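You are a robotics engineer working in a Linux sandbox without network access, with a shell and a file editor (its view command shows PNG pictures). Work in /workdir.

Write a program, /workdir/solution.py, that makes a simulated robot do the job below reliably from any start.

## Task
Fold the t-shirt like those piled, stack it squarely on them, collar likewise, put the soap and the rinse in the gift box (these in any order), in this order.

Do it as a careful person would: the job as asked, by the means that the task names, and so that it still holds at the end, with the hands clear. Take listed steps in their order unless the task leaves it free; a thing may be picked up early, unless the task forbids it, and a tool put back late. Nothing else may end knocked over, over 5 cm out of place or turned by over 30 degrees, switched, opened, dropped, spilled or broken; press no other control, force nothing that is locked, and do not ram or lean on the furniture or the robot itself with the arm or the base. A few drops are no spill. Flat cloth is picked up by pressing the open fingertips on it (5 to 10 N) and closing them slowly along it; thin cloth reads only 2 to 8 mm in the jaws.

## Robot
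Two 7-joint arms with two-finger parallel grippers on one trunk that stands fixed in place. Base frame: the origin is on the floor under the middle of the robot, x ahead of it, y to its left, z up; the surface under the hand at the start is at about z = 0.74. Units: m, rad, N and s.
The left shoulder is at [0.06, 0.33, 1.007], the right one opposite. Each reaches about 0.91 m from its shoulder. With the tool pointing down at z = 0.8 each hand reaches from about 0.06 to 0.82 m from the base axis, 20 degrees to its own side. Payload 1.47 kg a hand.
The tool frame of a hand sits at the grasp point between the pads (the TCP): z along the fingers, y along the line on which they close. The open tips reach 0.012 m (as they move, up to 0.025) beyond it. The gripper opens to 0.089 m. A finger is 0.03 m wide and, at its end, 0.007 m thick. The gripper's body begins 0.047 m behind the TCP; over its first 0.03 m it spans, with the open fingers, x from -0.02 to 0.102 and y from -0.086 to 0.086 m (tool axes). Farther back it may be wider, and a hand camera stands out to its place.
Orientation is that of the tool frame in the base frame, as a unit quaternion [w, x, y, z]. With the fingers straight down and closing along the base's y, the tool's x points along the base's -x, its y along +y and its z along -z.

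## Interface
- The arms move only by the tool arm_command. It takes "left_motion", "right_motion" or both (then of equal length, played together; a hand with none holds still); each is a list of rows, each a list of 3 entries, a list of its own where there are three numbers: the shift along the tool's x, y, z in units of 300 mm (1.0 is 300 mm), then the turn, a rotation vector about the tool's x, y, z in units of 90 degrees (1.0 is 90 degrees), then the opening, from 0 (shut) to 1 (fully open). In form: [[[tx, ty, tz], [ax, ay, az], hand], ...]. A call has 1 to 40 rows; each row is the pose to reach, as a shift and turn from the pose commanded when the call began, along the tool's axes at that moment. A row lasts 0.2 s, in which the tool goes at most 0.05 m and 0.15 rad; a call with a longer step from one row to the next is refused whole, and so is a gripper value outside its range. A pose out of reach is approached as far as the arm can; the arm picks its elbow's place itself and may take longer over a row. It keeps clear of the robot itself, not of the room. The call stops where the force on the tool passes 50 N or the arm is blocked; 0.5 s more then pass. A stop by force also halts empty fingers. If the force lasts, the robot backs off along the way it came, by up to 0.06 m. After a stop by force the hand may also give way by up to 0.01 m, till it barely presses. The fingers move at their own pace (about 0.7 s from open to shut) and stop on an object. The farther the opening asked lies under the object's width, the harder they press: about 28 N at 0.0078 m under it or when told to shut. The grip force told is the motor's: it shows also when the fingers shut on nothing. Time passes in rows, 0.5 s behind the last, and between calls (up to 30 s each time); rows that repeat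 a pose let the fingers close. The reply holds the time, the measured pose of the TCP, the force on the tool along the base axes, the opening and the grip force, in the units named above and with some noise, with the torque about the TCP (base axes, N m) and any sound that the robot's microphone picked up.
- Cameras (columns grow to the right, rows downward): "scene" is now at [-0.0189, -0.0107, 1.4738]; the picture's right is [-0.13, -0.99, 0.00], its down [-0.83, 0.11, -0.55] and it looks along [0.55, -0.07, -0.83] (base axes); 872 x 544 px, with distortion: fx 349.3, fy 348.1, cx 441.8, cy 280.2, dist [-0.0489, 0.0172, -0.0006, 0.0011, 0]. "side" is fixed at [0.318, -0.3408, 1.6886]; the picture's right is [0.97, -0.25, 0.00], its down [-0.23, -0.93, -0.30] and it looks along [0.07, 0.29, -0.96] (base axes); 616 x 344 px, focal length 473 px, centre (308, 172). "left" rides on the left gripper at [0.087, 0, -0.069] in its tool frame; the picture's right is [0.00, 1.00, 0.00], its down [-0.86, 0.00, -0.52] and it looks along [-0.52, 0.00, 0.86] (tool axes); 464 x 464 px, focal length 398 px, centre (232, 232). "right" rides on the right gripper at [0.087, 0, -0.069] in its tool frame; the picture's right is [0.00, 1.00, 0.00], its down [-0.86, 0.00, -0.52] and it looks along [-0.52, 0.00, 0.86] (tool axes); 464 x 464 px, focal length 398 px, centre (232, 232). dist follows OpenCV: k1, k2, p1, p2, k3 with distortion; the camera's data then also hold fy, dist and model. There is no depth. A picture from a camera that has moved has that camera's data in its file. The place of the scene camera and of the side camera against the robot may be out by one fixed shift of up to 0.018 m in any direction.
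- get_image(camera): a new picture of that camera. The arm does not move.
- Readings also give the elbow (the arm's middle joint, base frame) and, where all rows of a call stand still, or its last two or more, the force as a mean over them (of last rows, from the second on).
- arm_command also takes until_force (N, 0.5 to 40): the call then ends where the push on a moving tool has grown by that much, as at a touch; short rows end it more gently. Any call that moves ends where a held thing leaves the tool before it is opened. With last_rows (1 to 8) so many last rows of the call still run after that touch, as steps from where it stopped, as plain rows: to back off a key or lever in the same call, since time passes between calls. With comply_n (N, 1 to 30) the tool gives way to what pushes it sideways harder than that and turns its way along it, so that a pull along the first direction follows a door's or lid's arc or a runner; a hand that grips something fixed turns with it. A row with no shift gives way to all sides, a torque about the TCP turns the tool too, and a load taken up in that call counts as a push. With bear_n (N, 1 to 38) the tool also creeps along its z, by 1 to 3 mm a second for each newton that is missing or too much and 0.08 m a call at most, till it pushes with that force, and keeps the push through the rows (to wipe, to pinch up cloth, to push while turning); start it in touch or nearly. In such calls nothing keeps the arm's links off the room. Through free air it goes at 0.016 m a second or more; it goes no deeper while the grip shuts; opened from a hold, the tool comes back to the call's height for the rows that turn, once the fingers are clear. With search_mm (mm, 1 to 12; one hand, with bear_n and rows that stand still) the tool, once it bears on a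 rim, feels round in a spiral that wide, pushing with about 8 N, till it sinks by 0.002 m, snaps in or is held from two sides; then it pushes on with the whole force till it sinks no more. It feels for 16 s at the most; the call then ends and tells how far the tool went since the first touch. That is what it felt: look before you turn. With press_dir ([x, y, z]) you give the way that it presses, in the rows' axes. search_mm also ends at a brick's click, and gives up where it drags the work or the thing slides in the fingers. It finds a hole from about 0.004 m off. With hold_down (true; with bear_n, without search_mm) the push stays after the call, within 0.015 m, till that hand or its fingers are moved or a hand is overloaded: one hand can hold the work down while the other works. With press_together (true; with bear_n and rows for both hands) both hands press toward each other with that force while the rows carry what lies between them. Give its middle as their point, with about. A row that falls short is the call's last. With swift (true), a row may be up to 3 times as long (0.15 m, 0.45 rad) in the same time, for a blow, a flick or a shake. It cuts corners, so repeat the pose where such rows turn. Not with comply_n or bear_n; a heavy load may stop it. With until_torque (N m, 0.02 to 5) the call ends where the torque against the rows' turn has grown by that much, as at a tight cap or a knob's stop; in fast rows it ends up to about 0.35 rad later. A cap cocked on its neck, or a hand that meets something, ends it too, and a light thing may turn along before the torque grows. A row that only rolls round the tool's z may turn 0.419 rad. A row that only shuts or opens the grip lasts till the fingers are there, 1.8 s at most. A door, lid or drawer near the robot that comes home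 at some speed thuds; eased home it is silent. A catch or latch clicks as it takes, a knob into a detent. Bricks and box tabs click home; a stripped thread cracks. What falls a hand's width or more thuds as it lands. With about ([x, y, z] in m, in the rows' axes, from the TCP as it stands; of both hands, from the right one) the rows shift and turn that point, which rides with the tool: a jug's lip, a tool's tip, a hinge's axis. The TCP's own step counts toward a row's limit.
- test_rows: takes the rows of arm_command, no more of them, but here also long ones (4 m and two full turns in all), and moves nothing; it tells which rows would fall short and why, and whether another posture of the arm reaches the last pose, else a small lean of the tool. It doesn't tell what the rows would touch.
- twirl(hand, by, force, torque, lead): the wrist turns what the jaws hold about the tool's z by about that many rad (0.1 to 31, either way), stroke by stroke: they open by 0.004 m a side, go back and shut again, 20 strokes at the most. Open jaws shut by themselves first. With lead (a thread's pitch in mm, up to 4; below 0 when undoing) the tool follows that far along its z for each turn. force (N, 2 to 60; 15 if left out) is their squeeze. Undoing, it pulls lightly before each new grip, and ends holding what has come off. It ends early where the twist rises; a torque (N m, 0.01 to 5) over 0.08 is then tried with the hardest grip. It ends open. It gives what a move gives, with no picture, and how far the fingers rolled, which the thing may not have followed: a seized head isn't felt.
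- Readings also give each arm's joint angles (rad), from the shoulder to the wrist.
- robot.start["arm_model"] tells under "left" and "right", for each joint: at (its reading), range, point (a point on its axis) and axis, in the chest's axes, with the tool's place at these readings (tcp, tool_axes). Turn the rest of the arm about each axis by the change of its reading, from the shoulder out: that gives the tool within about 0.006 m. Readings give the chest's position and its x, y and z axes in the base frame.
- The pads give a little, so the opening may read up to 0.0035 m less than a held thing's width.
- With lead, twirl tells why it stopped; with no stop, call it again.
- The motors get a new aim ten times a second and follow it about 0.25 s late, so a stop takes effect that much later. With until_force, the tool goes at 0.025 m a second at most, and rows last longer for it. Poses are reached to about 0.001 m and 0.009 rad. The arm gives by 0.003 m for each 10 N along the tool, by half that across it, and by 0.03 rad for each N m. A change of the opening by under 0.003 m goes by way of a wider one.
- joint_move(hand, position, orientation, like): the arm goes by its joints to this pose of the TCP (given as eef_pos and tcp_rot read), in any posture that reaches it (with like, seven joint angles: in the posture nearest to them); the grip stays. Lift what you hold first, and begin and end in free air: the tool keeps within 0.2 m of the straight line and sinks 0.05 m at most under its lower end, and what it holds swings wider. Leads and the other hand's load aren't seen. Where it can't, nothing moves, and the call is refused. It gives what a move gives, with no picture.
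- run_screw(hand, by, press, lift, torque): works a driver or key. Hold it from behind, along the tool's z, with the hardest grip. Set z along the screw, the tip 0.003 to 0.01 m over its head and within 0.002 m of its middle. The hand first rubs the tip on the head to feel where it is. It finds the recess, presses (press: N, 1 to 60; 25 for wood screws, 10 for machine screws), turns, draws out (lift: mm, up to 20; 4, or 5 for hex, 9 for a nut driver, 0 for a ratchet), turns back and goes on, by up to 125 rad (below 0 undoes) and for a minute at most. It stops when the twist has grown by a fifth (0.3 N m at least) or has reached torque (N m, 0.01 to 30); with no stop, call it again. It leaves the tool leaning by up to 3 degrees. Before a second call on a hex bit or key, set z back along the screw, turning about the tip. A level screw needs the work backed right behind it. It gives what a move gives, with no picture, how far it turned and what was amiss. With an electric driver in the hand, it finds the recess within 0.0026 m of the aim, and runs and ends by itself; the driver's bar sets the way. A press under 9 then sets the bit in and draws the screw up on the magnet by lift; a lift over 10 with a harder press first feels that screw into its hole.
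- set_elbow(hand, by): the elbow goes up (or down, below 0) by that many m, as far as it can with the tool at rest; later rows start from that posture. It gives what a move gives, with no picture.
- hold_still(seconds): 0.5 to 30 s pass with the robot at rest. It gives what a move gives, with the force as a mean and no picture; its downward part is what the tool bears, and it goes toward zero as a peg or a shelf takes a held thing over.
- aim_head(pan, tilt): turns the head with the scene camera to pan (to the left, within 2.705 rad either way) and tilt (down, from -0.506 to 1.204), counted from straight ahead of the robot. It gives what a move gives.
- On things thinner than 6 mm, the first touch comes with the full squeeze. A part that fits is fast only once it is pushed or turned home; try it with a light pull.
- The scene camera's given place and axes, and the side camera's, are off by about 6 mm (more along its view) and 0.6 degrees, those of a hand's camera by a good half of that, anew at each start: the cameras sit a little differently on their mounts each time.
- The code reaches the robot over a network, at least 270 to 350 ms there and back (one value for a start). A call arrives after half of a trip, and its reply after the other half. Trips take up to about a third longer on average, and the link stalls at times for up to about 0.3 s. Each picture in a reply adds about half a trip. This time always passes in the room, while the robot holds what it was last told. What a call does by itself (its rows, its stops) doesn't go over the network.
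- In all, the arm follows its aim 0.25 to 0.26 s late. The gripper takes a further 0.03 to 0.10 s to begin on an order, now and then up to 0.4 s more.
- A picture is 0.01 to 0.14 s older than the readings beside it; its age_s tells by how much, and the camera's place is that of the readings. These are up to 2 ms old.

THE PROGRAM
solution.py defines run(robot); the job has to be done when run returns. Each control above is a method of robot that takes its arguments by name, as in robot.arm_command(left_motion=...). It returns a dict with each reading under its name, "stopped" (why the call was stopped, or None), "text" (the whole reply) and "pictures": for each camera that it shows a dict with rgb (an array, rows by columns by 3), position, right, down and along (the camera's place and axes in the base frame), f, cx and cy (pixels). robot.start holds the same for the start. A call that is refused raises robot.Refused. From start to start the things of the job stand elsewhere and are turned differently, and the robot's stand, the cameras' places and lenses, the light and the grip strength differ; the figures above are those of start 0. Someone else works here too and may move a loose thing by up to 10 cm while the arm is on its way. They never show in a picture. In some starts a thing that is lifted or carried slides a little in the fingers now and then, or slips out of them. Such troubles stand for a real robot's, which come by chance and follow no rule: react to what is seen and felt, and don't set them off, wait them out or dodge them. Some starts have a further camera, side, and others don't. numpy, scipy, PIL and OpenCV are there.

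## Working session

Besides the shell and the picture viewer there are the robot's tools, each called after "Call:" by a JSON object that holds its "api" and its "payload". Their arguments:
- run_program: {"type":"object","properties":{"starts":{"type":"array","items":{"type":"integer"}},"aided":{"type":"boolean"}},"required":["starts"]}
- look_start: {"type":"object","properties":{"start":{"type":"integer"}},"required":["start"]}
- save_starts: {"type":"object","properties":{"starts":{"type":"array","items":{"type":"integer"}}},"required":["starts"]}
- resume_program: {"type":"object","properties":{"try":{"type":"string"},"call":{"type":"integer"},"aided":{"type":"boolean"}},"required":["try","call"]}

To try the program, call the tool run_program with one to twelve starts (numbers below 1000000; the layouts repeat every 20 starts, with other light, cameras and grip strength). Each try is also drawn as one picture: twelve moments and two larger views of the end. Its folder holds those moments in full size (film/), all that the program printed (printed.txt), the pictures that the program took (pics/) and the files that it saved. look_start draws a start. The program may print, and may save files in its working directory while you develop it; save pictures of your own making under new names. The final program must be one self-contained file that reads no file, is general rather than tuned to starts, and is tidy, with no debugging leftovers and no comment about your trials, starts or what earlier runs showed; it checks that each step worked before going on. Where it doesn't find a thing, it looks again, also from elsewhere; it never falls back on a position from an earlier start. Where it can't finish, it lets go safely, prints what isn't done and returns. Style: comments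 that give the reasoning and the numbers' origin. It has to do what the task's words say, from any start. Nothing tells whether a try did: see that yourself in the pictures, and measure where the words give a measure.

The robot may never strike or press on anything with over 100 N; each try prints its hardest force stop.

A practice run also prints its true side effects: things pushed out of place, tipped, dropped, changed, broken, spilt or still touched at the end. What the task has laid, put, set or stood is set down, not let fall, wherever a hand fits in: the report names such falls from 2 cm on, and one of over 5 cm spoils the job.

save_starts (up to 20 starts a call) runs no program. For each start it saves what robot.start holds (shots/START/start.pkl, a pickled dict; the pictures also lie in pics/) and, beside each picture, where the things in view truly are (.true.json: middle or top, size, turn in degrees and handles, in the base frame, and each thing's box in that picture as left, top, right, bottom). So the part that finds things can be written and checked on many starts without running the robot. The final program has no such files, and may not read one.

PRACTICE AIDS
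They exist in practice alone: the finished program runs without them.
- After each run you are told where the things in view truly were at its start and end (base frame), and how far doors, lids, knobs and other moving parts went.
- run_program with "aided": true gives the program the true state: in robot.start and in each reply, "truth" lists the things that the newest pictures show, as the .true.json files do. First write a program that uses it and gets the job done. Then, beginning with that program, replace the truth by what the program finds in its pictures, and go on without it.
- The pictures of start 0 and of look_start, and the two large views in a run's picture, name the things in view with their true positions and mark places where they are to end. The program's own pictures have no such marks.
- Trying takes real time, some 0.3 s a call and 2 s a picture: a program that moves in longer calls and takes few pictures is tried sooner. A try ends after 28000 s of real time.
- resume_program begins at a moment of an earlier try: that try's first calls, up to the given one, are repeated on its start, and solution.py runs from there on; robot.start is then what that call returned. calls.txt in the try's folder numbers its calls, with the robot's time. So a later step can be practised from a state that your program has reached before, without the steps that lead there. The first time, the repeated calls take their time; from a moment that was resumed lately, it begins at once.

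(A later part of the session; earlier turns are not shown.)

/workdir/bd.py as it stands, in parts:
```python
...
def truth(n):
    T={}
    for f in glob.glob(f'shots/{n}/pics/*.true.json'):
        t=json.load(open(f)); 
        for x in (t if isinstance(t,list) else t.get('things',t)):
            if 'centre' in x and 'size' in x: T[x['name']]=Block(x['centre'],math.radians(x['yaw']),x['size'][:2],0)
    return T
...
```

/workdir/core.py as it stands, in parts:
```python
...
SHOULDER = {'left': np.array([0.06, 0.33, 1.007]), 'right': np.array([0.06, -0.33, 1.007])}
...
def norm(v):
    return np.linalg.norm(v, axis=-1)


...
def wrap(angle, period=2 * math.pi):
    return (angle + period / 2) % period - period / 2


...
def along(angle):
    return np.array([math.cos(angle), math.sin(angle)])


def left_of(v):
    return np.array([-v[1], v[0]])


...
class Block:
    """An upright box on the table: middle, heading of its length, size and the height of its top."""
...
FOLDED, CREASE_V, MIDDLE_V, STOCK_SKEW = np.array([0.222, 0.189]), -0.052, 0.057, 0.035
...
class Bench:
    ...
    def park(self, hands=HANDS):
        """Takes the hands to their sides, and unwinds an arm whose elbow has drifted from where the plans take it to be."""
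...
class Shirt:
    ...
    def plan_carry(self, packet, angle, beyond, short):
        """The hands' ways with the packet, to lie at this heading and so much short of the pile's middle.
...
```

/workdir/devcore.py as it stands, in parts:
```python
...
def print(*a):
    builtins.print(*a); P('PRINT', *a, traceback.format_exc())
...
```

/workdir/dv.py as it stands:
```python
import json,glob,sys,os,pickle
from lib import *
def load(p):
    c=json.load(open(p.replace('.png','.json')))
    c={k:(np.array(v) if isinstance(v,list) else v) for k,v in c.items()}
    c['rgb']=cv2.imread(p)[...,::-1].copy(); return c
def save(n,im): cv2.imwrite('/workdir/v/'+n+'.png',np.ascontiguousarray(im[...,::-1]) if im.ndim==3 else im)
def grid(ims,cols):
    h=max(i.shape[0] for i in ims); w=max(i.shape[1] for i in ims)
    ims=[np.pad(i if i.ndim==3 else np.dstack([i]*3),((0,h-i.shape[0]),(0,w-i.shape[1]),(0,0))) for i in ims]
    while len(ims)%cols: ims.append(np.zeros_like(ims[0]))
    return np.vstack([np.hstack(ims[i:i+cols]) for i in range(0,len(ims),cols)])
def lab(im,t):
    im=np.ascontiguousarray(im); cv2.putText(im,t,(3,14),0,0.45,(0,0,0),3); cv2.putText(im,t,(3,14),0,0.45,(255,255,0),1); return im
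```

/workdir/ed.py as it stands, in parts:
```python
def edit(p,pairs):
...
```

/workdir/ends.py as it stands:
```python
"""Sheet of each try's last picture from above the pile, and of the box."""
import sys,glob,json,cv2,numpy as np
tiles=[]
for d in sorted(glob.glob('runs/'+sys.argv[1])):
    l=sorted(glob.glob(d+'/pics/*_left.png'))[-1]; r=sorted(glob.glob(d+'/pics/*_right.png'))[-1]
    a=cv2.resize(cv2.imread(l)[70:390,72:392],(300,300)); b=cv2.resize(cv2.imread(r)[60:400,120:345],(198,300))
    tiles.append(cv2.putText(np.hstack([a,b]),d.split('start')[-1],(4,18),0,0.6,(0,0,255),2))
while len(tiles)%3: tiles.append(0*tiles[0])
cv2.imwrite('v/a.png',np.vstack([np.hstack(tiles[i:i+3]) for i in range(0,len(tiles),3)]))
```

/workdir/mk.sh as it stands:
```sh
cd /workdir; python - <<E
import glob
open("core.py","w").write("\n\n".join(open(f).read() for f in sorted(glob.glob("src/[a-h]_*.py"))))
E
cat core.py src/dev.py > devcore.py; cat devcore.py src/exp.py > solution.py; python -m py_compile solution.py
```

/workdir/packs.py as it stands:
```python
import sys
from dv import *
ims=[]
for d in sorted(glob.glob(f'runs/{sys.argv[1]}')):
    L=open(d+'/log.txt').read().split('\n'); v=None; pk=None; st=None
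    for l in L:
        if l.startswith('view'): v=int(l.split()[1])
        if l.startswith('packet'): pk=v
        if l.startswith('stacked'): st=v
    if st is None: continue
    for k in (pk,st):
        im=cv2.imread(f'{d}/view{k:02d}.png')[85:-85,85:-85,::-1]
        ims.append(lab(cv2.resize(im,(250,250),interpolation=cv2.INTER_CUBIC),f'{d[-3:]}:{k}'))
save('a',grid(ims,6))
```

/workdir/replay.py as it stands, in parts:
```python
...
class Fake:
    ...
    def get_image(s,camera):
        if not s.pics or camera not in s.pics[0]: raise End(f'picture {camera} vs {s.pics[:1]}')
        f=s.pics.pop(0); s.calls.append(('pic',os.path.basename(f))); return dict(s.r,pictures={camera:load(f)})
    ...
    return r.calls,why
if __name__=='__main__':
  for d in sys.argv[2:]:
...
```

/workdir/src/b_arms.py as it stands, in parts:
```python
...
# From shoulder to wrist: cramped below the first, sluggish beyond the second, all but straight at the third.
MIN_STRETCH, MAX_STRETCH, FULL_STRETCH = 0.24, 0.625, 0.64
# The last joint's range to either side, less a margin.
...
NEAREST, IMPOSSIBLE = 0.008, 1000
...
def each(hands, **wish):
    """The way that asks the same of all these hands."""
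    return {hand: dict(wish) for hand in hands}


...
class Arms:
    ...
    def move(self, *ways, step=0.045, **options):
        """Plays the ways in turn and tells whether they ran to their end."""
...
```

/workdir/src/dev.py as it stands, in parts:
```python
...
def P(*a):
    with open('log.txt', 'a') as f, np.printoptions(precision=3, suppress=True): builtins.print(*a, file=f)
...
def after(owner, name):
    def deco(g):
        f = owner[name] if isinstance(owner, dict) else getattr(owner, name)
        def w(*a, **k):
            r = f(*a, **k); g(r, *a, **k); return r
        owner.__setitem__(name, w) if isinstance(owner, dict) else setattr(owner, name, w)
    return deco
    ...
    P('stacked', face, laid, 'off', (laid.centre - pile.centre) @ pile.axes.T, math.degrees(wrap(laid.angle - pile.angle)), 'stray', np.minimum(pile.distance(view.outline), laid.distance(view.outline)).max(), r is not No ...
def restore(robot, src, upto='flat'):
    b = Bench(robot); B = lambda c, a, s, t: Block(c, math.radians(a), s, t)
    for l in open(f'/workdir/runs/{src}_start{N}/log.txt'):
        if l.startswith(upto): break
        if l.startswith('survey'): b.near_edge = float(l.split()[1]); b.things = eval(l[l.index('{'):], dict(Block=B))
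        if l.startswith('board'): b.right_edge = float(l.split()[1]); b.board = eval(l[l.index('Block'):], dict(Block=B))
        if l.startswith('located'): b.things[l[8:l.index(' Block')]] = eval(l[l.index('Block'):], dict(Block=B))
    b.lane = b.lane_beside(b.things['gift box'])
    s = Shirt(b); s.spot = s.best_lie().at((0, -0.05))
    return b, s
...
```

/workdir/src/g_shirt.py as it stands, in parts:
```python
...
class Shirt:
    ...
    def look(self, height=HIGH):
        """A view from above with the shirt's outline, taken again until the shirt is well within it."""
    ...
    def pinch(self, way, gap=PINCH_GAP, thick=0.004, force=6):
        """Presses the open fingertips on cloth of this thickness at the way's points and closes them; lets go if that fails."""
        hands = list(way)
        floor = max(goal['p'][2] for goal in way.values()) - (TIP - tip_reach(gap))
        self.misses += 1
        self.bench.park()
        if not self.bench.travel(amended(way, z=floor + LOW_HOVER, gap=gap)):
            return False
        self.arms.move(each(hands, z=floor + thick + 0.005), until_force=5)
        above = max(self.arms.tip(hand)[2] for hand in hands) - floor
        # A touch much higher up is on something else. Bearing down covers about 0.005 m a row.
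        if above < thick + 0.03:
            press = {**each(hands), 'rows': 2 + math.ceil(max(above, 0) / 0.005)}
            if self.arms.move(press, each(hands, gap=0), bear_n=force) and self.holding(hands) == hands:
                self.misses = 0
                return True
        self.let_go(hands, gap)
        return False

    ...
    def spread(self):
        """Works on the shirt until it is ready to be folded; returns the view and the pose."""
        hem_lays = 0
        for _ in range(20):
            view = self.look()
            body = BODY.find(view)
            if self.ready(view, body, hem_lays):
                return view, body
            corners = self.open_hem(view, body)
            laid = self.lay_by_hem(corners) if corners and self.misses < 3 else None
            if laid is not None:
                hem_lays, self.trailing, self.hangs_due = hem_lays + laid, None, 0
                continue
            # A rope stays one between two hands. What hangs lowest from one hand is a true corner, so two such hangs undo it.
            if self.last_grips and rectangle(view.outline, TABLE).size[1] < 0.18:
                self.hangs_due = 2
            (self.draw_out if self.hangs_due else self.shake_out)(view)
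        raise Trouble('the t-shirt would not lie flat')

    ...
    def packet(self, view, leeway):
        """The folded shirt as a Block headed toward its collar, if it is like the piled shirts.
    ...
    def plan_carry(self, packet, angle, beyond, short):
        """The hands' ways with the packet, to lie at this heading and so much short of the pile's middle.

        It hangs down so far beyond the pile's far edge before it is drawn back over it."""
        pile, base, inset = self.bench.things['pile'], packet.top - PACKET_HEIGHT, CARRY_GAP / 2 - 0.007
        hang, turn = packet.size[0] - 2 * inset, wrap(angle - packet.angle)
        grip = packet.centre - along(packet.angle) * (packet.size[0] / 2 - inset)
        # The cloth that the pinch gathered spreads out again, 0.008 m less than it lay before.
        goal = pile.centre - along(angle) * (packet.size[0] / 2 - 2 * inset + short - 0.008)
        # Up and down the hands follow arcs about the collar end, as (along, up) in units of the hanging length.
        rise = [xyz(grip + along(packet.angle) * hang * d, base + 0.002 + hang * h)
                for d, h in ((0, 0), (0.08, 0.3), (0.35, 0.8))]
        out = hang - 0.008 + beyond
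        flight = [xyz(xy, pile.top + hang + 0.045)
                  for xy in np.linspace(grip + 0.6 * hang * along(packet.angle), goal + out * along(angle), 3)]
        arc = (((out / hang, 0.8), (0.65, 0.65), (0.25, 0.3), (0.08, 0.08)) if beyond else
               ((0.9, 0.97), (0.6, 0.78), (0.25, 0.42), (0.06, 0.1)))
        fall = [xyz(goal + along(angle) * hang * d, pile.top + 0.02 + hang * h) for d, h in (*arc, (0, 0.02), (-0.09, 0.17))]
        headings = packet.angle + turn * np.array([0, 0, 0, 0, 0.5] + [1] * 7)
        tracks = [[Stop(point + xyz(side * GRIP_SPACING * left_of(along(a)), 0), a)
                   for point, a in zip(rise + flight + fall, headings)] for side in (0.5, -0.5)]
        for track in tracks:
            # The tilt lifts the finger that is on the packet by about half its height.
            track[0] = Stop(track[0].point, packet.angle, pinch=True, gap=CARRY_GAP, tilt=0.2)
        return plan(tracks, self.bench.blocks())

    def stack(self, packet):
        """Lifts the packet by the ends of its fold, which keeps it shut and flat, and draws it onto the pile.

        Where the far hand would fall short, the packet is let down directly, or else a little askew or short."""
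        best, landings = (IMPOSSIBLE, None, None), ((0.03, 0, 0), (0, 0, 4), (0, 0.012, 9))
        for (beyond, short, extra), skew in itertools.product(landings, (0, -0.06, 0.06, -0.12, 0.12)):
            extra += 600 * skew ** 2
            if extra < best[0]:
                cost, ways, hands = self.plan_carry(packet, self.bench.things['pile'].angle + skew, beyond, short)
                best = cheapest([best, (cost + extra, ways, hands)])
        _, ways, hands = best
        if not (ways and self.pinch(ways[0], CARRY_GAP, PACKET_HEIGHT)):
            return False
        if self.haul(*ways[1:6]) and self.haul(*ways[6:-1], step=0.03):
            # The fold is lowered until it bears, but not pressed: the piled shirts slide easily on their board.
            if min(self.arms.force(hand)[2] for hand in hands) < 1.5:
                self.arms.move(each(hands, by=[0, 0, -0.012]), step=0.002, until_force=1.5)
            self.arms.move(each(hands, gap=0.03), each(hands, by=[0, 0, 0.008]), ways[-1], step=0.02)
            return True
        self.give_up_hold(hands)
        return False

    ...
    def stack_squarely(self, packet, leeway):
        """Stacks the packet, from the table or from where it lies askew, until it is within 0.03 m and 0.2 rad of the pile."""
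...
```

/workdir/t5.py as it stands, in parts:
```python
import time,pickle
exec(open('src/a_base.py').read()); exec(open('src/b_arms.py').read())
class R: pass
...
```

```bash
cd /workdir && awk '/^packet/{f=1} f{print} /^stacked/{exit}' /tmp/f/028_start501/log.txt | cut -c1-250 | grep -v '^   >' | head -40; python ends.py '028_*'
```

```text
packet Block([0.6562, 0.0353],2.0,[0.231, 0.183],0.758) Pose([0.5953, 0.0359],3.2,-1,misfit 0.064) stray 0.0040959912718279146
face (array([-0.004,  0.061]), np.float64(-0.020860074326604472)) accepted True
c=0.30[   12s t=167.0] travel  l:[0.456, 0.508, 1.115] y=3.14 l=[0.54, 0.0] g=0.0890 F=[0.2, 0.5, 1.0] e=0.11 E=0.32,0.5,-0.1,0.0 r:[0.66, -0.42, 1.0] y=3.14 l=[-0.0, -0.0] g=0.0890 F=[-0.7, -0.2, -0.1] e=0.24 E=-0.51,1.3,-0.8,-0.7
c=0.53[   12s t=168.2] travel  l:[0.456, 0.368, 1.115] y=3.14 l=[0.54, 0.0] g=0.0890 F=[0.2, 0.5, 1.0] e=0.17 E=0.32,0.5,-0.1,0.0 r:[0.66, -0.42, 1.0] y=3.14 l=[-0.0, -0.0] g=0.0890 F=[-0.7, -0.2, -0.1] e=0.24 E=-0.51,1.3,-0.8,-0.7
pile Block([0.4823, 0.4374],28.1,[0.232, 0.199],0.810)
c=0.57[   18s t=169.8] travel  l:[0.66, 0.42, 1.0] y=3.14 l=[0.0, 0.0] g=0.0890 F=[0.2, 0.5, 1.0] e=0.18 E=0.32,0.5,-0.1,0.0 r:[0.66, -0.42, 1.0] y=3.14 l=[-0.0, -0.0] g=0.0890 F=[-0.7, -0.2, -0.1] e=0.24 E=-0.51,1.3,-0.8,-0.7
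c=0.05[   18s t=171.8] travel  l:[0.542, 0.107, 0.855] y=4.75 l=[0.2, 0.01] g=0.0500 F=[0.2, 0.5, 1.0] e=0.09 E=0.32,0.5,-0.1,0.0 r:[0.547, -0.044, 0.855] y=1.61 l=[0.2, 0.07] g=0.0500 F=[-0.7, -0.2, -0.1] e=0.28 E=-0.51,1.3,-0.8,-0.7
c=0.04[   18s t=173.0] travel  l:[0.557, 0.1, 0.79] y=4.75 l=[0.2, 0.01] g=0.0500 F=[0.2, 0.5, 1.0] e=0.14 E=0.32,0.5,-0.1,0.0 r:[0.561, -0.036, 0.79] y=1.61 l=[0.2, 0.07] g=0.0500 F=[-0.7, -0.2, -0.1] e=0.31 E=-0.51,1.3,-0.8,-0.7
c=0.04[   18s t=174.0] touch  l:[0.557, 0.1, 0.763] y=4.75 l=[0.2, 0.01] g=0.0500 F=[0.2, 0.5, 1.0] e=0.16 E=0.32,0.5,-0.1,0.0 r:[0.561, -0.036, 0.763] y=1.61 l=[0.2, 0.07] g=0.0500 F=[-0.7, -0.2, -0.1] e=0.32 E=-0.51,1.3,-0.8,-0.7
c=0.04[   18s t=176.4] pinch  l:[0.557, 0.1, 0.763] y=4.75 l=[0.2, 0.01] g=0.0040 F=[0.2, 0.5, 1.0] e=0.16 E=0.32,0.5,-0.1,0.0 r:[0.561, -0.036, 0.763] y=1.61 l=[0.2, 0.07] g=0.0040 F=[-0.7, -0.2, -0.1] e=0.32 E=-0.51,1.3,-0.8,-0.7
c=0.04[   18s t=181.6] stack  l:[0.554, 0.538, 1.05] y=5.08 l=[0.0, 0.0] g=0.0040 F=[0.2, 0.5, 1.0] e=0.10 E=0.32,0.5,-0.1,0.0 r:[0.603, 0.411, 1.05] y=1.94 l=[0.74, 1.01] g=0.0040 F=[-0.7, -0.2, -0.1] e=0.48 E=-0.51,1.3,-0.8,-0.7
c=0.06[   18s t=185.4] stack  l:[0.38, 0.471, 0.834] y=5.08 l=[0.0, 0.0] g=0.0040 F=[0.2, 0.5, 1.0] e=0.03 E=0.32,0.5,-0.1,0.0 r:[0.429, 0.344, 0.834] y=1.94 l=[0.14, 0.26] g=0.0040 F=[-0.7, -0.2, -0.1] e=0.45 E=-0.51,1.3,-0.8,-0.7
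c=0.06[   18s t=187.6] stack  l:[0.38, 0.471, 0.822] y=5.08 l=[0.0, 0.0] g=0.0040 F=[0.2, 0.5, 1.0] e=0.02 E=0.32,0.5,-0.1,0.0 r:[0.429, 0.344, 0.822] y=1.94 l=[0.14, 0.26] g=0.0040 F=[-0.7, -0.2, -0.1] e=0.46 E=-0.51,1.3,-0.8,-0.7
c=0.03[   18s t=189.2] stack  l:[0.364, 0.464, 0.863] y=5.08 l=[0.0, 0.0] g=0.0300 F=[0.2, 0.5, 1.0] e=0.06 E=0.32,0.5,-0.1,0.0 r:[0.413, 0.338, 0.863] y=1.94 l=[0.25, 0.16] g=0.0300 F=[-0.7, -0.2, -0.1] e=0.45 E=-0.51,1.3,-0.8,-0.7
c=0.03[   18s t=192.2] travel  l:[0.66, 0.42, 1.0] y=3.14 l=[0.0, 0.0] g=0.0890 F=[0.2, 0.5, 1.0] e=0.18 E=0.32,0.5,-0.1,0.0 r:[0.66, -0.42, 1.0] y=3.14 l=[0.0, 0.0] g=0.0890 F=[-0.7, -0.2, -0.1] e=0.24 E=-0.51,1.3,-0.8,-0.7
c=0.55[   18s t=193.8] travel  l:[0.456, 0.437, 1.148] y=3.14 l=[0.54, 0.0] g=0.0890 F=[0.2, 0.5, 1.0] e=0.14 E=0.32,0.5,-0.1,0.0 r:[0.66, -0.42, 1.0] y=3.14 l=[-0.0, 0.0] g=0.0890 F=[-0.7, -0.2, -0.1] e=0.24 E=-0.51,1.3,-0.8,-0.7
view 6 [0.482 0.437]
stacked Pose([0.4171, 0.4138],21.2,-1,misfit 0.049) Block([0.4751, 0.432],20.0,[0.231, 0.183],0.810) off [-0.009 -0.001] -8.081635779609709 stray 0.0035190113260040456 True
```

```bash
cd /workdir && ls runs/026_start481 runs/026_start481/pics | tail -30; ls /workdir | tr '\n' ' '
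```

```text
173_right.json
173_right.png
180_right.json
180_right.png
186_right.json
186_right.png
188_right.json
188_right.png
190_right.json
190_right.png
192_right.json
192_right.png
199_right.json
199_right.png
207_right.json
207_right.png
210_right.json
210_right.png
212_right.json
212_right.png
214_right.json
214_right.png
220_right.json
220_right.png
226_right.json
226_right.png
228_right.json
228_right.png
230_right.json
230_right.png
__pycache__ at.py bd.py core.py creases.py data.py devcore.py dv.py ed.py ends.py fake.py final_v1.py flat.npy folds.py lays.py lefts.py lg.sh lib.py log.txt mk.sh old packs.py pics replay.py rp.py runs seg.py sh2.py sheet.py shots solution.py src st.py start0 sum.sh sv.py t1.py t10.py t11.py t12.py t13.py t14.py t15.py t16.py t17.py t2.py t3.py t4.py t5.py t6.py t7.py t8.py t9.py v vis.py x.txt 
```

View /workdir/v/a.png

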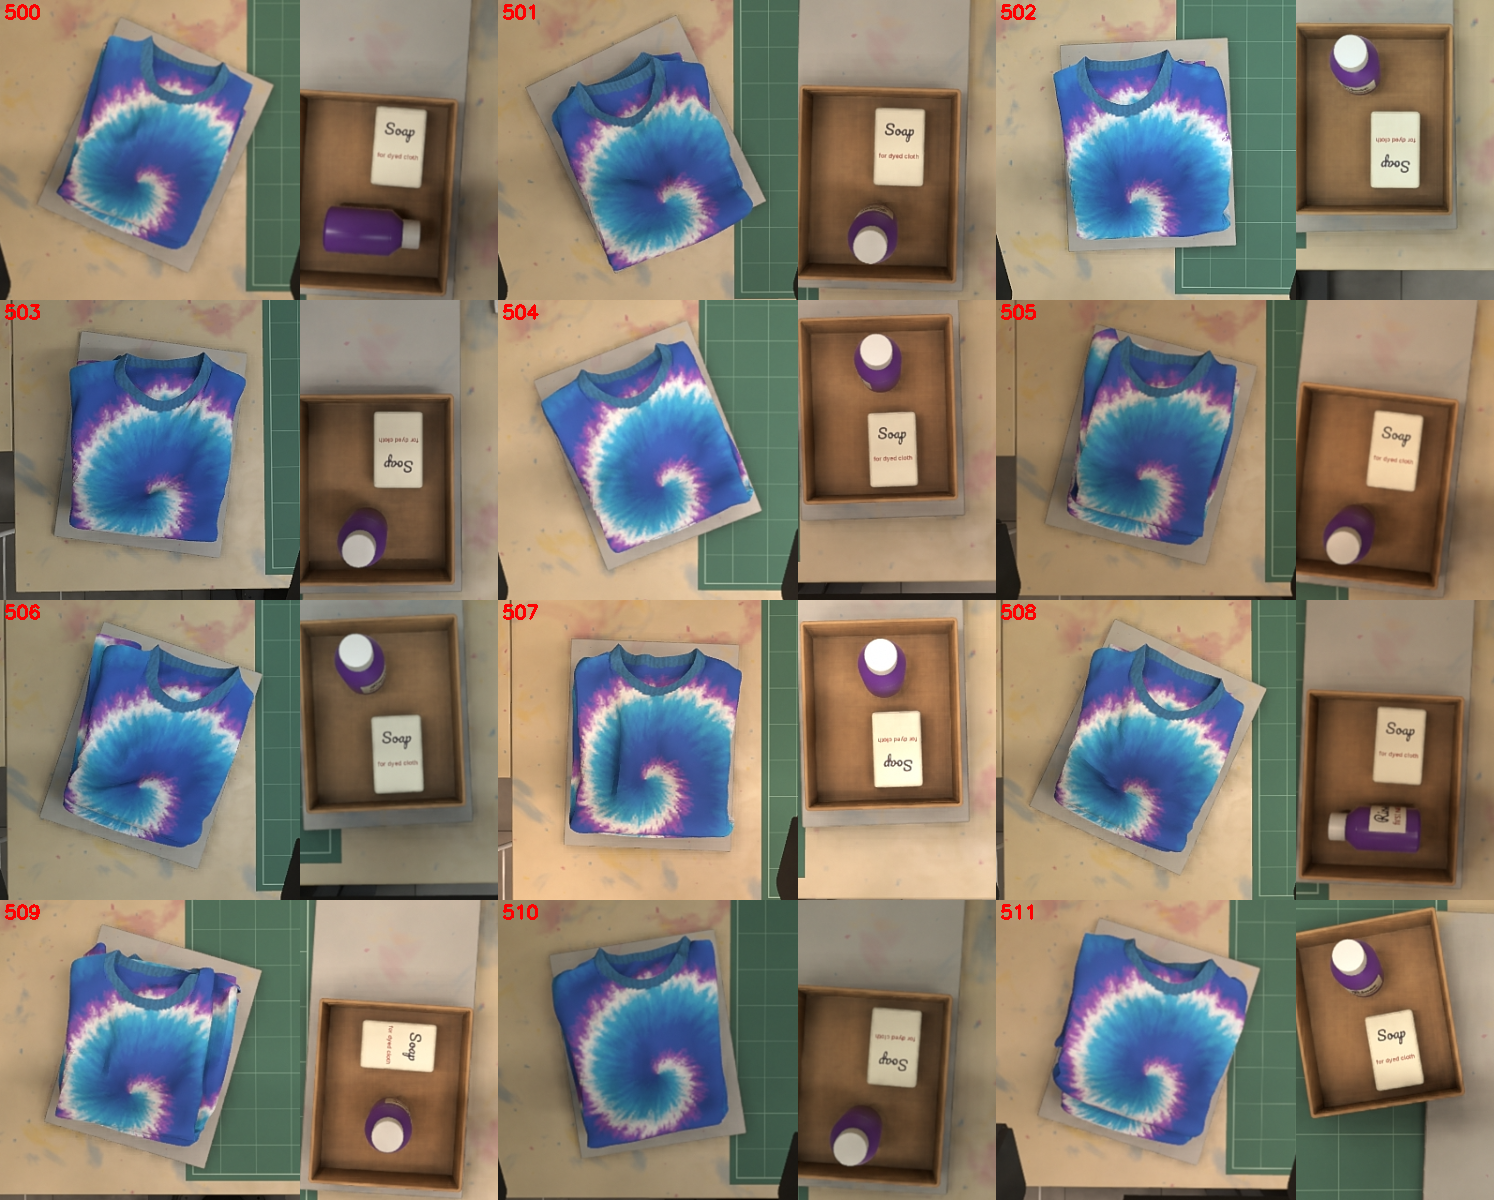

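```bash
cd /workdir && cat > t18.py <<'E'
import json,glob,math,itertools,numpy as np
from core import *
class B: pass
for n in range(20):
    T=json.load(open(f'shots/{n}/pics/000_scene.true.json'))['things']
    ps=[t for t in T if t['name']=='folded stock shirt']
    if not ps:
        for f in glob.glob(f'shots/{n}/pics/*.true.json'):
            ps=ps or [t for t in json.load(open(f))['things'] if t['name']=='folded stock shirt']
    p=max(ps,key=lambda t:t['centre'][2]); a=wrap(math.radians(p['yaw']+90),math.pi)
    b=B(); b.things={'pile':Block(p['centre'],a,FOLDED+0.01,p['foot_top_z'][1])}; b.blocks=lambda:list(b.things.values()); b.arms=None
    s=Shirt(b); pk=Block((0.65,p['centre'][1]-0.38),0,(0.225,0.185),0.758)
    out=[]
    for (beyond,short),skew in itertools.product(((0.03,0),(0,0),(0,0.012)),(0,-0.12)):
        out.append(min(s.plan_carry(pk,a+skew,beyond,short)[0],999))
    far=np.array(p['centre'][:2])+0.111*along(a)-0.068*left_of(along(a))
    print(n,p['centre'],round(math.degrees(a)),len(ps),'d %.3f'%norm(far-SHOULDER['right'][:2]),np.round(out).tolist())
E
python t18.py
```

```text
0 [0.422, 0.398, 0.801] -24 3 d 0.758 [4.0, 4.0, 4.0, 4.0, 4.0, 4.0]
1 [0.484, 0.439, 0.801] 26 3 d 0.937 [999.0, 999.0, 999.0, 999.0, 999.0, 10.0]
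2 [0.525, 0.205, 0.801] 3 3 d 0.748 [2.0, 2.0, 2.0, 2.0, 2.0, 2.0]
3 [0.451, 0.428, 0.801] -8 3 d 0.835 [5.0, 5.0, 5.0, 5.0, 5.0, 5.0]
4 [0.421, 0.338, 0.801] 22 3 d 0.811 [3.0, 3.0, 2.0, 2.0, 2.0, 2.0]
5 [0.41, 0.48, 0.801] -14 2 d 0.842 [6.0, 6.0, 6.0, 6.0, 5.0, 6.0]Traceback (most recent call last):
  File "/workdir/t18.py", line 10, in <module>
    p=max(ps,key=lambda t:t['centre'][2]); a=wrap(math.radians(p['yaw']+90),math.pi)
ValueError: max() iterable argument is empty
```

```bash
cd /workdir && python - <<'E'
import glob,re,math,itertools,numpy as np
from core import *
class B: pass
seen={}
for f in sorted(glob.glob('runs/02[4-7]_*/log.txt'))+sorted(glob.glob('/tmp/f/028*/log.txt')):
    n=int(re.search(r'start(\d+)',f)[1])%20
    for l in open(f):
        if l.startswith('pile'):
            seen[n]=eval(l[5:],dict(Block=lambda c,a,s,t:Block(c,math.radians(a),s,t))); break
for n in sorted(seen):
    p=seen[n]; a=p.angle
    b=B(); b.things={'pile':p}; b.blocks=lambda:list(b.things.values()); b.arms=None
    s=Shirt(b); pk=Block((0.65,p.centre[1]-0.38),0,(0.225,0.185),0.758)
    out=[]
    for (beyond,short),skew in itertools.product(((0.03,0),(0,0),(0,0.012)),(0,-0.12)):
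        out.append(min(s.plan_carry(pk,a+skew,beyond,short)[0],999))
    far=p.centre+0.111*along(a)-0.068*left_of(along(a))
    print(n,p.centre.round(3),round(math.degrees(a)),round(p.top,3),'d %.3f'%norm(far-SHOULDER['right'][:2]),np.round(out).tolist())
E
```

```text
Traceback (most recent call last):
  File "<stdin>", line 9, in <module>
  File "<string>", line 1
    Block([0.4214, 0.3991],-22.0,[0.232, 0.199],0.809) [Pose([0.3697, 0.4215],336.1,-1,misfit 0.041), Pose([0.3686, 0.4227],336.0,-1,misfit 0.040)]
                                                                                       ^^^^^^^^^^^^
SyntaxError: invalid syntax. Perhaps you forgot a comma?
```

```bash
cd /workdir && cat > t18.py <<'E'
import glob,re,math,itertools,numpy as np
from core import *
class B: pass
seen={}
for f in sorted(glob.glob('runs/02[4-7]_*/log.txt'))+sorted(glob.glob('/tmp/f/028*/log.txt')):
    n=int(re.search(r'start(\d+)',f)[1])%20
    for l in open(f):
        if l.startswith('pile'):
            seen[n]=eval(l[5:l.index(')')+1],dict(Block=lambda c,a,s,t:Block(c,math.radians(a),s,t))); break
if __name__=='__main__':
  for n in sorted(seen):
    p=seen[n]; a=p.angle
    b=B(); b.things={'pile':p}; b.blocks=lambda:list(b.things.values()); b.arms=None
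    s=Shirt(b); pk=Block((0.65,p.centre[1]-0.38),0,(0.225,0.185),0.758)
    out=[]
    for (beyond,short),skew in itertools.product(((0.03,0),(0,0),(0,0.012)),(0,-0.12)):
        out.append(min(s.plan_carry(pk,a+skew,beyond,short)[0],999))
    far=p.centre+0.111*along(a)-0.068*left_of(along(a))
    print(n,p.centre.round(3),round(math.degrees(a)),round(p.top,3),'d %.3f'%norm(far-SHOULDER['right'][:2]),np.round(out).tolist())
E
python t18.py
```

```text
0 [0.42  0.397] -22 0.809 d 0.760 [4.0, 4.0, 4.0, 4.0, 4.0, 4.0]
1 [0.482 0.438] 28 0.81 d 0.940 [999.0, 999.0, 999.0, 999.0, 999.0, 12.0]
2 [0.518 0.201] 4 0.808 d 0.743 [2.0, 2.0, 2.0, 2.0, 2.0, 2.0]
3 [0.444 0.432] -6 0.813 d 0.839 [5.0, 5.0, 5.0, 5.0, 5.0, 5.0]
4 [0.416 0.337] 23 0.805 d 0.810 [3.0, 2.0, 2.0, 2.0, 2.0, 2.0]
5 [0.407 0.477] -13 0.805 d 0.839 [5.0, 5.0, 5.0, 5.0, 5.0, 5.0]
6 [0.418 0.418] -17 0.805 d 0.788 [4.0, 4.0, 4.0, 4.0, 4.0, 4.0]
7 [0.54  0.325] 0 0.809 d 0.832 [3.0, 3.0, 3.0, 3.0, 3.0, 3.0]
8 [0.435 0.367] -23 0.814 d 0.743 [4.0, 4.0, 4.0, 4.0, 4.0, 4.0]
9 [0.498 0.213] -14 0.817 d 0.694 [4.0, 4.0, 4.0, 4.0, 4.0, 4.0]
10 [0.41  0.282] 10 0.805 d 0.736 [2.0, 2.0, 1.0, 1.0, 1.0, 1.0]
11 [0.396 0.426] -16 0.801 d 0.785 [4.0, 4.0, 4.0, 4.0, 4.0, 4.0]
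12 [0.414 0.392] -4 0.806 d 0.794 [4.0, 4.0, 4.0, 4.0, 4.0, 4.0]
13 [0.418 0.349] 4 0.801 d 0.779 [2.0, 4.0, 2.0, 4.0, 2.0, 4.0]
14 [0.521 0.214] -5 0.807 d 0.733 [2.0, 2.0, 2.0, 2.0, 2.0, 3.0]
15 [0.424 0.313] 3 0.802 d 0.753 [2.0, 4.0, 2.0, 4.0, 2.0, 4.0]
16 [0.547 0.359] 19 0.801 d 0.902 [999.0, 12.0, 5.0, 5.0, 5.0, 4.0]
17 [0.442 0.286] 30 0.803 d 0.798 [3.0, 2.0, 2.0, 2.0, 2.0, 2.0]
18 [0.462 0.348] -17 0.811 d 0.758 [4.0, 4.0, 4.0, 4.0, 4.0, 4.0]
19 [0.407 0.348] -4 0.807 d 0.754 [4.0, 4.0, 4.0, 4.0, 4.0, 4.0]
```

```bash
cd /workdir && python - <<'E'
import pickle
s=pickle.load(open('shots/1/start.pkl','rb'))
m=s['arm_model']['right']
print(type(m), m.keys() if isinstance(m,dict) else len(m))
J=m['joints'] if isinstance(m,dict) and 'joints' in m else m
for j in J: print(j)
E
awk '/^packet/{f=1} f{print} /^stacked/{exit}' runs/026_start481/log.txt | grep -E "stack|>" | cut -c1-270; grep -n "" runs/028_start501/calls.txt | sed -n 95,125p | cut -c1-110
```

```text
<class 'dict'> dict_keys(['at', 'range', 'point', 'axis', 'slides', 'tcp', 'tool_axes'])
at
range
point
axis
slides
tcp
tool_axes
c=0.04[  851s t=289.2] stack  l:[0.539, 0.532, 1.043] y=5.14 l=[0.0, 0.0] g=0.0056 F=[0.6, -1.2, -0.5] e=0.02 E=0.35,-0.0,0.2,-0.4 r:[0.595, 0.409, 1.043] y=2.00 l=[0.73, 1.01] g=0.0063 F=[-0.9, 1.3, -0.5] e=0.00 E=-0.10,1.0,1.1,0.0
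c=0.06[  896s t=293.0] stack  l:[0.377, 0.459, 0.836] y=5.14 l=[0.0, 0.0] g=0.0056 F=[1.1, -0.1, 0.5] e=0.03 E=0.35,-0.0,-0.3,-0.4 r:[0.433, 0.335, 0.836] y=2.00 l=[-0.0, 0.3] g=0.0058 F=[0.1, 1.0, 0.8] e=0.00 E=-0.10,1.0,1.0,0.0
c=0.07[  913s t=294.8] stack STOP l:[0.375, 0.46, 0.831] y=5.13 l=[-0.01, 0.01] g=0.0056 F=[0.4, 0.6, 1.0] e=0.03 E=0.35,-0.0,-0.3,-0.4 r:[0.432, 0.335, 0.827] y=1.99 l=[-0.01, 0.3] g=0.0058 F=[0.0, 0.2, 2.3] e=0.00 E=-0.10,1.0,1.0,0.0
   > stopped in row 5 (right hand): the force on the tool changed by as much as was asked; the commanded pose now lies on the row's line, as far along as the tool got
c=0.06[  930s t=297.0] stack  l:[0.362, 0.452, 0.864] y=5.14 l=[0.0, 0.0] g=0.0297 F=[0.0, -0.5, 0.3] e=0.04 E=0.34,-0.1,-0.4,-0.3 r:[0.418, 0.328, 0.864] y=2.00 l=[0.14, 0.26] g=0.0300 F=[0.1, 0.4, -0.1] e=0.01 E=-0.11,1.1,0.8,-0.1
stacked Pose([0.412, 0.4043],20.4,-1,misfit 0.102) Block([0.4693, 0.4248],21.4,[0.222, 0.2],0.812) off [-0.009 -0.001] -6.335009777230161 stray 0.0068764042051381175 True
95:95 213.8 s arm_command
96:96 216.8 s arm_command
97:97 218.8 s arm_command
98:98 221.1 s arm_command
99:99 227.9 s arm_command
100:100 231.7 s arm_command
101:101 235.3 s arm_command
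102:102 236.6 s arm_command
103:103 239.5 s arm_command
104:104 241.3 s joint_move
105:105 243.3 s arm_command
106:106 243.6 s get_image
107:107 247.0 s arm_command
108:108 247.4 s get_image
109:109 249.5 s arm_command
110:110 249.8 s get_image
111:111 257.4 s arm_command
112:112 259.4 s arm_command
113:113 261.4 s arm_command
114:114 263.3 s arm_command
115:115 266.3 s arm_command
116:116 271.7 s arm_command
117:117 276.2 s arm_command
118:118 277.8 s arm_command
119:119 280.0 s arm_command
120:120 283.8 s arm_command
121:121 284.0 s get_image
122:122 286.0 s arm_command
123:123 286.3 s get_image
124:124 289.1 s arm_command
125:125 291.7 s arm_command
```

```bash
cd /workdir && python - <<'E'
import pickle,numpy as np
s=pickle.load(open('shots/1/start.pkl','rb'))
m=s['arm_model']['right']
for k in m: print(k,np.round(m[k],3).tolist())
E
cat ed.py; cat /tmp/f/028_start510/log.txt | grep -nE "^(flat|side|half|packet)|pinch" | cut -c1-120; grep -n "" runs/029_start510/calls.txt | tail -3
```

```text
at [1.293, -0.77, -0.7, 2.128, -0.467, 1.643, -2.43]
range [[-3.054, 3.054], [-2.025, 2.059], [-3.054, 3.054], [-0.052, 3.159], [-3.054, 3.054], [-1.658, 3.107], [-3.054, 3.054]]
point [[0.06, -0.33, 0.0], [0.06, -0.33, 0.0], [0.004, -0.526, 0.21], [0.044, -0.508, 0.238], [0.322, -0.314, 0.332], [0.322, -0.314, 0.332], [0.379, -0.264, 0.235]]
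axis [[0.0, 0.0, 1.0], [-0.962, 0.274, 0.0], [-0.191, -0.67, 0.718], [-0.609, 0.654, 0.449], [0.754, 0.652, 0.073], [-0.654, 0.756, -0.0], [0.001, 0.0, -1.0]]
def edit(p,pairs):
    s=open(p).read()
    for a,b in pairs:
        if isinstance(a,tuple):
            i=s.index(a[0]); j=s.index(a[1],i); s=s[:i]+b+s[j:]
        else:
            assert s.count(a)==1,(a,s.count(a)); s=s.replace(a,b)
    open(p,'w').write(s)
53:c=0.05[    9s t=89.4] pinch  l:[0.397, 0.023, 0.75] y=2.07 l=[0.0, 0.0] g=0.0040 F=[-0.4, 0.5, 0.6] e=0.03 E=0.25,0.5
70:c=0.06[   11s t=117.8] pinch  l:[0.318, -0.012, 0.75] y=3.12 l=[-0.0, 0.0] g=0.0040 F=[-0.4, 0.5, 0.6] e=0.06 E=0.25,
81:flat Pose([0.4598, -0.0888],178.8,1,misfit 0.018) 
90:c=0.04[   13s t=145.4] pinch  l:[0.42, -0.272, 0.75] y=3.12 l=[0.36, 0.04] g=0.0040 F=[-0.4, 0.5, 0.6] e=0.21 E=0.25,
97:side Pose([0.4598, -0.0888],178.8,1,misfit 0.018) 
105:c=0.05[   13s t=164.8] pinch  l:[0.452, 0.104, 0.75] y=3.09 l=[-0.0, -0.04] g=0.0040 F=[-0.4, 0.5, 0.6] e=0.02 E=0.2
112:side Pose([0.4645, -0.0923],177.3,1,misfit 0.036) 
119:c=0.03[   13s t=184.0] pinch  l:[0.336, -0.027, 0.753] y=4.68 l=[0.04, -0.18] g=0.0040 F=[-0.4, 0.5, 0.6] e=0.05 E=0
131:c=0.03[   14s t=205.4] pinch  l:[0.334, -0.028, 0.753] y=4.68 l=[0.04, -0.18] g=0.0040 F=[-0.4, 0.5, 0.6] e=0.05 E=0
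138:half Pose([0.4645, -0.0923],177.3,1,misfit 0.036) 
141:packet Block([0.6515, -0.1047],2.0,[0.243, 0.176],0.758) Pose([0.6032, -0.1126],6.5,-1,misfit 0.148) stray 0.0080163
150:c=0.04[   15s t=228.6] pinch  l:[0.546, -0.04, 0.763] y=4.75 l=[0.2, 0.01] g=0.0040 F=[-0.4, 0.5, 0.6] e=0.08 E=0.25
112:112 263.2 s get_image
113:113 263.7 s get_image
114:114 264.1 s get_imageTraceback (most recent call last):
  File "<stdin>", line 4, in <module>
    return _wrapfunc(a, 'round', decimals=decimals, out=out)
    return _wrapit(obj, method, *args, **kwds)
    result = getattr(arr, method)(*args, **kwds)
numpy._core._exceptions._UFuncOutputCastingError: Cannot cast ufunc 'multiply' output from dtype('float64') to dtype('bool') with casting rule 'same_kind'
```

```bash
cd /workdir && for n in 500 501 502 503 504 505 506 507 508 509 510 511; do cp /tmp/f/028_start$n/log.txt runs/028_start$n/log.txt; done
python - <<'E'
from ed import edit
edit('src/b_arms.py',[("MIN_STRETCH, MAX_STRETCH, FULL_STRETCH = 0.24, 0.625, 0.64","MIN_STRETCH, MAX_STRETCH, FULL_STRETCH = 0.24, 0.625, 0.646")])
edit('src/g_shirt.py',[
("""               ((0.9, 0.97), (0.6, 0.78), (0.25, 0.42), (0.06, 0.1)))""","""               ((out / hang, 0.93), (0.65, 0.75), (0.25, 0.4), (0.06, 0.1)))"""),
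("""        best, landings = (IMPOSSIBLE, None, None), ((0.03, 0, 0), (0, 0, 4), (0, 0.012, 9))
        for (beyond, short, extra), skew in itertools.product(landings, (0, -0.06, 0.06, -0.12, 0.12)):
            extra += 600 * skew ** 2
""","""        best, landings = (IMPOSSIBLE, None, None), [(0.03, 0)] + [(0, short) for short in (0, 0.008, 0.016, 0.028)]
        for (beyond, short), skew in itertools.product(landings, (0, -0.06, 0.06, -0.12, 0.12)):
            extra = 4 * (not beyond) + (short / 0.003) ** 2 + (skew / 0.03) ** 2
"""),
("""            if self.arms.move(press, each(hands, gap=0), bear_n=force) and""","""            if self.arms.move(press, {**each(hands, gap=0), 'rows': 5}, bear_n=force) and"""),
("for _ in range(20):\n            view = self.look()","for _ in range(40):\n            view = self.look()"),
])
edit('src/dev.py',[("def restore(robot","""def truth(robot, tag):
    T = robot.get_image(camera='scene').get('truth') or []
    if isinstance(T, dict): T = T.get('things', T)
    P('truth', tag, [t for t in T if 'shirt' in t['name']])
@after(Shirt, 'stack_squarely')
def _(r, s, *a): s.bench.park(); truth(s.bench.robot, r)
def restore(robot""")])
E
cat > src/exp.py <<'E'
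def run(robot):
    b, s = restore(robot, '028', 'stacked')
    s.spot = np.array([0.656, 0.035])
    pk = s.packet(s.look(0.5), 1)
    P(s.stack_squarely(pk, 1))
E
sh mk.sh; cat > t19.py <<'E'
from t18 import *
import time
for n in (1,16,3):
  for da,dy,L in ((0,0,0.225),(0.03,0.006,0.24)):
    p=seen[n]; p=Block(p.centre+[0,dy],p.angle+da,p.size,p.top); a=p.angle
    b=B(); b.things={'pile':p}; b.blocks=lambda:list(b.things.values()); b.arms=None
    s=Shirt(b); pk=Block((0.65,p.centre[1]-0.38),0,(L,0.185),0.758); t=time.time()
    o=[(round(s.plan_carry(pk,a+skew,beyond,short)[0]+4*(not beyond)+(short/.003)**2+(skew/.03)**2,1),beyond,short,skew) for (beyond,short),skew in itertools.product([(0.03,0)]+[(0,x) for x in (0,.008,.016,.028)],(0,-.06,-.12))]
    print(n,sorted(o)[:4],round(time.time()-t))
E
python t19.py
```

```text
1 [(np.float64(45.3), 0, 0.008, -0.12), (np.float64(54.5), 0, 0.016, -0.06), (np.float64(61.2), 0, 0.016, -0.12), (np.float64(104.2), 0, 0.028, -0.06)] 6
1 [(np.float64(123.8), 0, 0.028, -0.12), (np.float64(1116.8), 0, 0.028, -0.06), (np.float64(2050.7), 0, 0, -0.06), (np.float64(2051.2), 0, 0.008, -0.06)] 6
16 [(np.float64(9.4), 0, 0, 0), (np.float64(13.4), 0, 0, -0.06), (np.float64(16.5), 0, 0.008, 0), (np.float64(19.9), 0, 0.008, -0.06)] 6
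16 [(np.float64(18.1), 0, 0, -0.06), (np.float64(19.6), 0, 0, 0), (np.float64(20.7), 0, 0.008, -0.06), (np.float64(21.0), 0, 0.008, 0)] 6
3 [(np.float64(5.3), 0.03, 0, 0), (np.float64(9.0), 0, 0, 0), (np.float64(9.0), 0.03, 0, -0.06), (np.float64(13.0), 0, 0, -0.06)] 3
3 [(np.float64(5.9), 0.03, 0, 0), (np.float64(9.5), 0.03, 0, -0.06), (np.float64(9.7), 0, 0, 0), (np.float64(13.3), 0, 0, -0.06)] 3
```

```bash
cd /workdir && md5sum solution.py core.py final_v1.py && diff final_v1.py core.py | cut -c1-170; tail -6 solution.py
```

```text
19e56532d0a198bab1c82580080b04ce  solution.py
f2f9a459effaf70c87c0024418cb882d  core.py
f75b8f29ebf8e20b52df7b545fc5bfc6  final_v1.py
95c95
< MIN_STRETCH, MAX_STRETCH, FULL_STRETCH = 0.24, 0.625, 0.64
---
> MIN_STRETCH, MAX_STRETCH, FULL_STRETCH = 0.24, 0.625, 0.646
1280c1280
<             if self.arms.move(press, each(hands, gap=0), bear_n=force) and self.holding(hands) == hands:
---
>             if self.arms.move(press, {**each(hands, gap=0), 'rows': 5}, bear_n=force) and self.holding(hands) == hands:
1477c1477
<         for _ in range(20):
---
>         for _ in range(40):
1640c1640
<                ((0.9, 0.97), (0.6, 0.78), (0.25, 0.42), (0.06, 0.1)))
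---
>                ((out / hang, 0.93), (0.65, 0.75), (0.25, 0.4), (0.06, 0.1)))
1654,1656c1654,1656
<         best, landings = (IMPOSSIBLE, None, None), ((0.03, 0, 0), (0, 0, 4), (0, 0.012, 9))
<         for (beyond, short, extra), skew in itertools.product(landings, (0, -0.06, 0.06, -0.12, 0.12)):
<             extra += 600 * skew ** 2
---
>         best, landings = (IMPOSSIBLE, None, None), [(0.03, 0)] + [(0, short) for short in (0, 0.008, 0.016, 0.028)]
>         for (beyond, short), skew in itertools.product(landings, (0, -0.06, 0.06, -0.12, 0.12)):
>             extra = 4 * (not beyond) + (short / 0.003) ** 2 + (skew / 0.03) ** 2
work = run
def run(robot):
    b, s = restore(robot, '028', 'stacked')
    s.spot = np.array([0.656, 0.035])
    pk = s.packet(s.look(0.5), 1)
    P(s.stack_squarely(pk, 1))
```

Call:
{"api": "resume_program", "payload": {"try": "028_start501", "call": 105, "aided": true}}

```text
start 501: the program ran to its end; ended at 297 s after 21 calls; force stops 0; side effects: none; picture: runs/030_start501/film.png
truly, at the start (base frame, m): tie-dyed t-shirt middle [0.511, 0.084, 0.772], its own corners (two of the hem, then the upper outer ends) [[0.432, 0.08, 0.741], [0.504, 0.088, 0.741], [0.56, -0.014, 0.741], [0.456, 0.161, 0.741]], the middle of its top edge [0.595, 0.062, 0.745], 20% lying open; soap middle [0.6, -0.248, 0.761], turned -6.0 degrees; gift box top [0.428, -0.24, 0.753], turned -91.0 degrees; rinse middle [0.615, -0.181, 0.785], turned 94.0 degrees; gift box middle [0.428, -0.24, 0.766], turned -91.0 degrees; gift board middle [0.498, -0.242, 0.744], turned -91.0 degrees; bandana middle [0.636, -0.41, 0.765], its own corners [[0.615, -0.43, 0.741], [0.542, -0.357, 0.747], [0.622, -0.459, 0.765], [0.758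, -0.416, 0.741]], 17% lying open; folded stock shirt middle [0.484, 0.439, 0.801], turned -64.0 degrees; folded stock shirt middle [0.485, 0.433, 0.78], turned -63.0 degrees
truly, at the end (base frame, m): tie-dyed t-shirt middle [0.467, 0.437, 0.826], its own corners (two of the hem, then the upper outer ends) [[0.531, 0.485, 0.834], [0.534, 0.467, 0.818], [0.533, 0.385, 0.815], [0.432, 0.501, 0.825]], the middle of its top edge [0.572, 0.478, 0.813], 27% lying open; soap middle [0.6, -0.248, 0.761], turned -6.0 degrees; gift box top [0.428, -0.24, 0.753], turned -91.0 degrees; rinse middle [0.43, -0.37, 0.776], turned 94.0 degrees; bandana middle [0.636, -0.41, 0.765], its own corners [[0.615, -0.43, 0.741], [0.542, -0.357, 0.747], [0.622, -0.459, 0.765], [0.758, -0.416, 0.741]], 17% lying open; folded stock shirt middle [0.484, 0.439, 0.801], turned -64.0 degrees; folded stock shirt middle [0.485, 0.433, 0.78], turned -63.0 degrees; folded stock shirt middle [0.492, 0.438, 0.759], turned -66.0 degrees; market board middle [0.488, 0.44, 0.744], turned -64.0 degrees; gift board middle [0.498, -0.242, 0.744], turned -91.0 degrees; gift box middle [0.428, -0.24, 0.766], turned -91.0 degrees
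```

```bash
cd /workdir; grep -vE "travel" runs/030_start501/log.txt | cut -c1-285 | tail -18; python packs.py '030_*'
```

```text
view 0 [0.656 0.035]
packet Block([0.6534, 0.0345],2.4,[0.231, 0.183],0.758) Pose([0.5928, 0.0353],3.3,-1,misfit 0.064) stray 0.0034963667041578578
face (array([-0.004,  0.06 ]), np.float64(-0.016390864444255304)) accepted True
pile Block([0.4824, 0.4373],28.1,[0.232, 0.199],0.811)
c=0.04[  528s t=268.6] touch  l:[0.553, 0.098, 0.763] y=4.75 l=[0.2, 0.01] g=0.0502 F=[0.3, -1.0, -0.2] e=0.02 E=0.24,0.6,0.4,-0.2 r:[0.559, -0.038, 0.763] y=1.61 l=[0.2, 0.07] g=0.0497 F=[0.0, 0.4, -0.2] e=0.04 E=-0.27,0.2,0.5,0.3
c=0.03[  560s t=274.2] pinch  l:[0.559, 0.096, 0.748] y=4.76 l=[0.21, 0.01] g=0.0078 F=[1.3, 0.2, 8.1] e=0.02 E=0.23,0.6,0.5,-0.2 r:[0.567, -0.035, 0.748] y=1.61 l=[0.2, 0.08] g=0.0083 F=[-0.1, 1.1, 8.4] e=0.05 E=-0.27,0.2,0.6,0.3
c=0.03[  592s t=279.2] stack  l:[0.558, 0.539, 1.051] y=5.08 l=[0.0, 0.0] g=0.0076 F=[1.1, -5.1, 0.7] e=0.02 E=0.36,-0.1,0.2,-0.4 r:[0.607, 0.413, 1.051] y=1.94 l=[0.74, 1.01] g=0.0074 F=[-0.6, 4.1, 1.1] e=0.02 E=-0.11,0.8,1.2,0.2
c=0.04[  613s t=283.3] stack  l:[0.384, 0.472, 0.835] y=5.08 l=[0.0, 0.0] g=0.0076 F=[0.6, -1.1, 0.7] e=0.03 E=0.35,-0.0,-0.2,-0.4 r:[0.433, 0.345, 0.835] y=1.94 l=[0.15, 0.26] g=0.0073 F=[0.1, 0.6, 1.2] e=0.04 E=-0.11,0.8,1.0,0.4
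c=0.06[  621s t=284.9] stack STOP l:[0.382, 0.473, 0.827] y=5.08 l=[-0.01, -0.0] g=0.0076 F=[-0.4, -1.5, 0.5] e=0.02 E=0.35,-0.0,-0.2,-0.4 r:[0.43, 0.345, 0.827] y=1.94 l=[0.14, 0.26] g=0.0073 F=[0.3, 1.3, 1.2] e=0.04 E=-0.11,0.8,1.0,0.4
   > stopped in row 4 (right hand): the force on the tool changed by as much as was asked; the commanded pose now lies on the row's line, as far along as the tool got
c=0.03[  628s t=287.2] stack  l:[0.368, 0.466, 0.864] y=5.08 l=[0.0, 0.0] g=0.0295 F=[-0.2, -0.3, 0.2] e=0.04 E=0.34,-0.1,-0.4,-0.3 r:[0.417, 0.339, 0.864] y=1.94 l=[0.25, 0.16] g=0.0303 F=[0.6, 0.3, 0.7] e=0.03 E=-0.10,1.0,1.0,0.3
view 1 [0.482 0.437]
stacked Pose([0.4263, 0.4191],21.1,-1,misfit 0.045) Block([0.4843, 0.4368],20.1,[0.231, 0.183],0.811) off [ 0.001 -0.001] -7.93222632111973 stray 0.0019080583517026711 True
truth True [{'name': 'tie-dyed t-shirt', 'centre': [0.467, 0.437, 0.826], 'corners': [[0.351, 0.484, 0.837], [0.417, 0.321, 0.826], [0.594, 0.377, 0.818], [0.535, 0.559, 0.824]], 'top_z': 0.849, 'own_corners': [[0.531, 0.485, 0.834], [0.534, 0.467, 0.818], [0.533, 0.385, 0.815], [0.43
True
```

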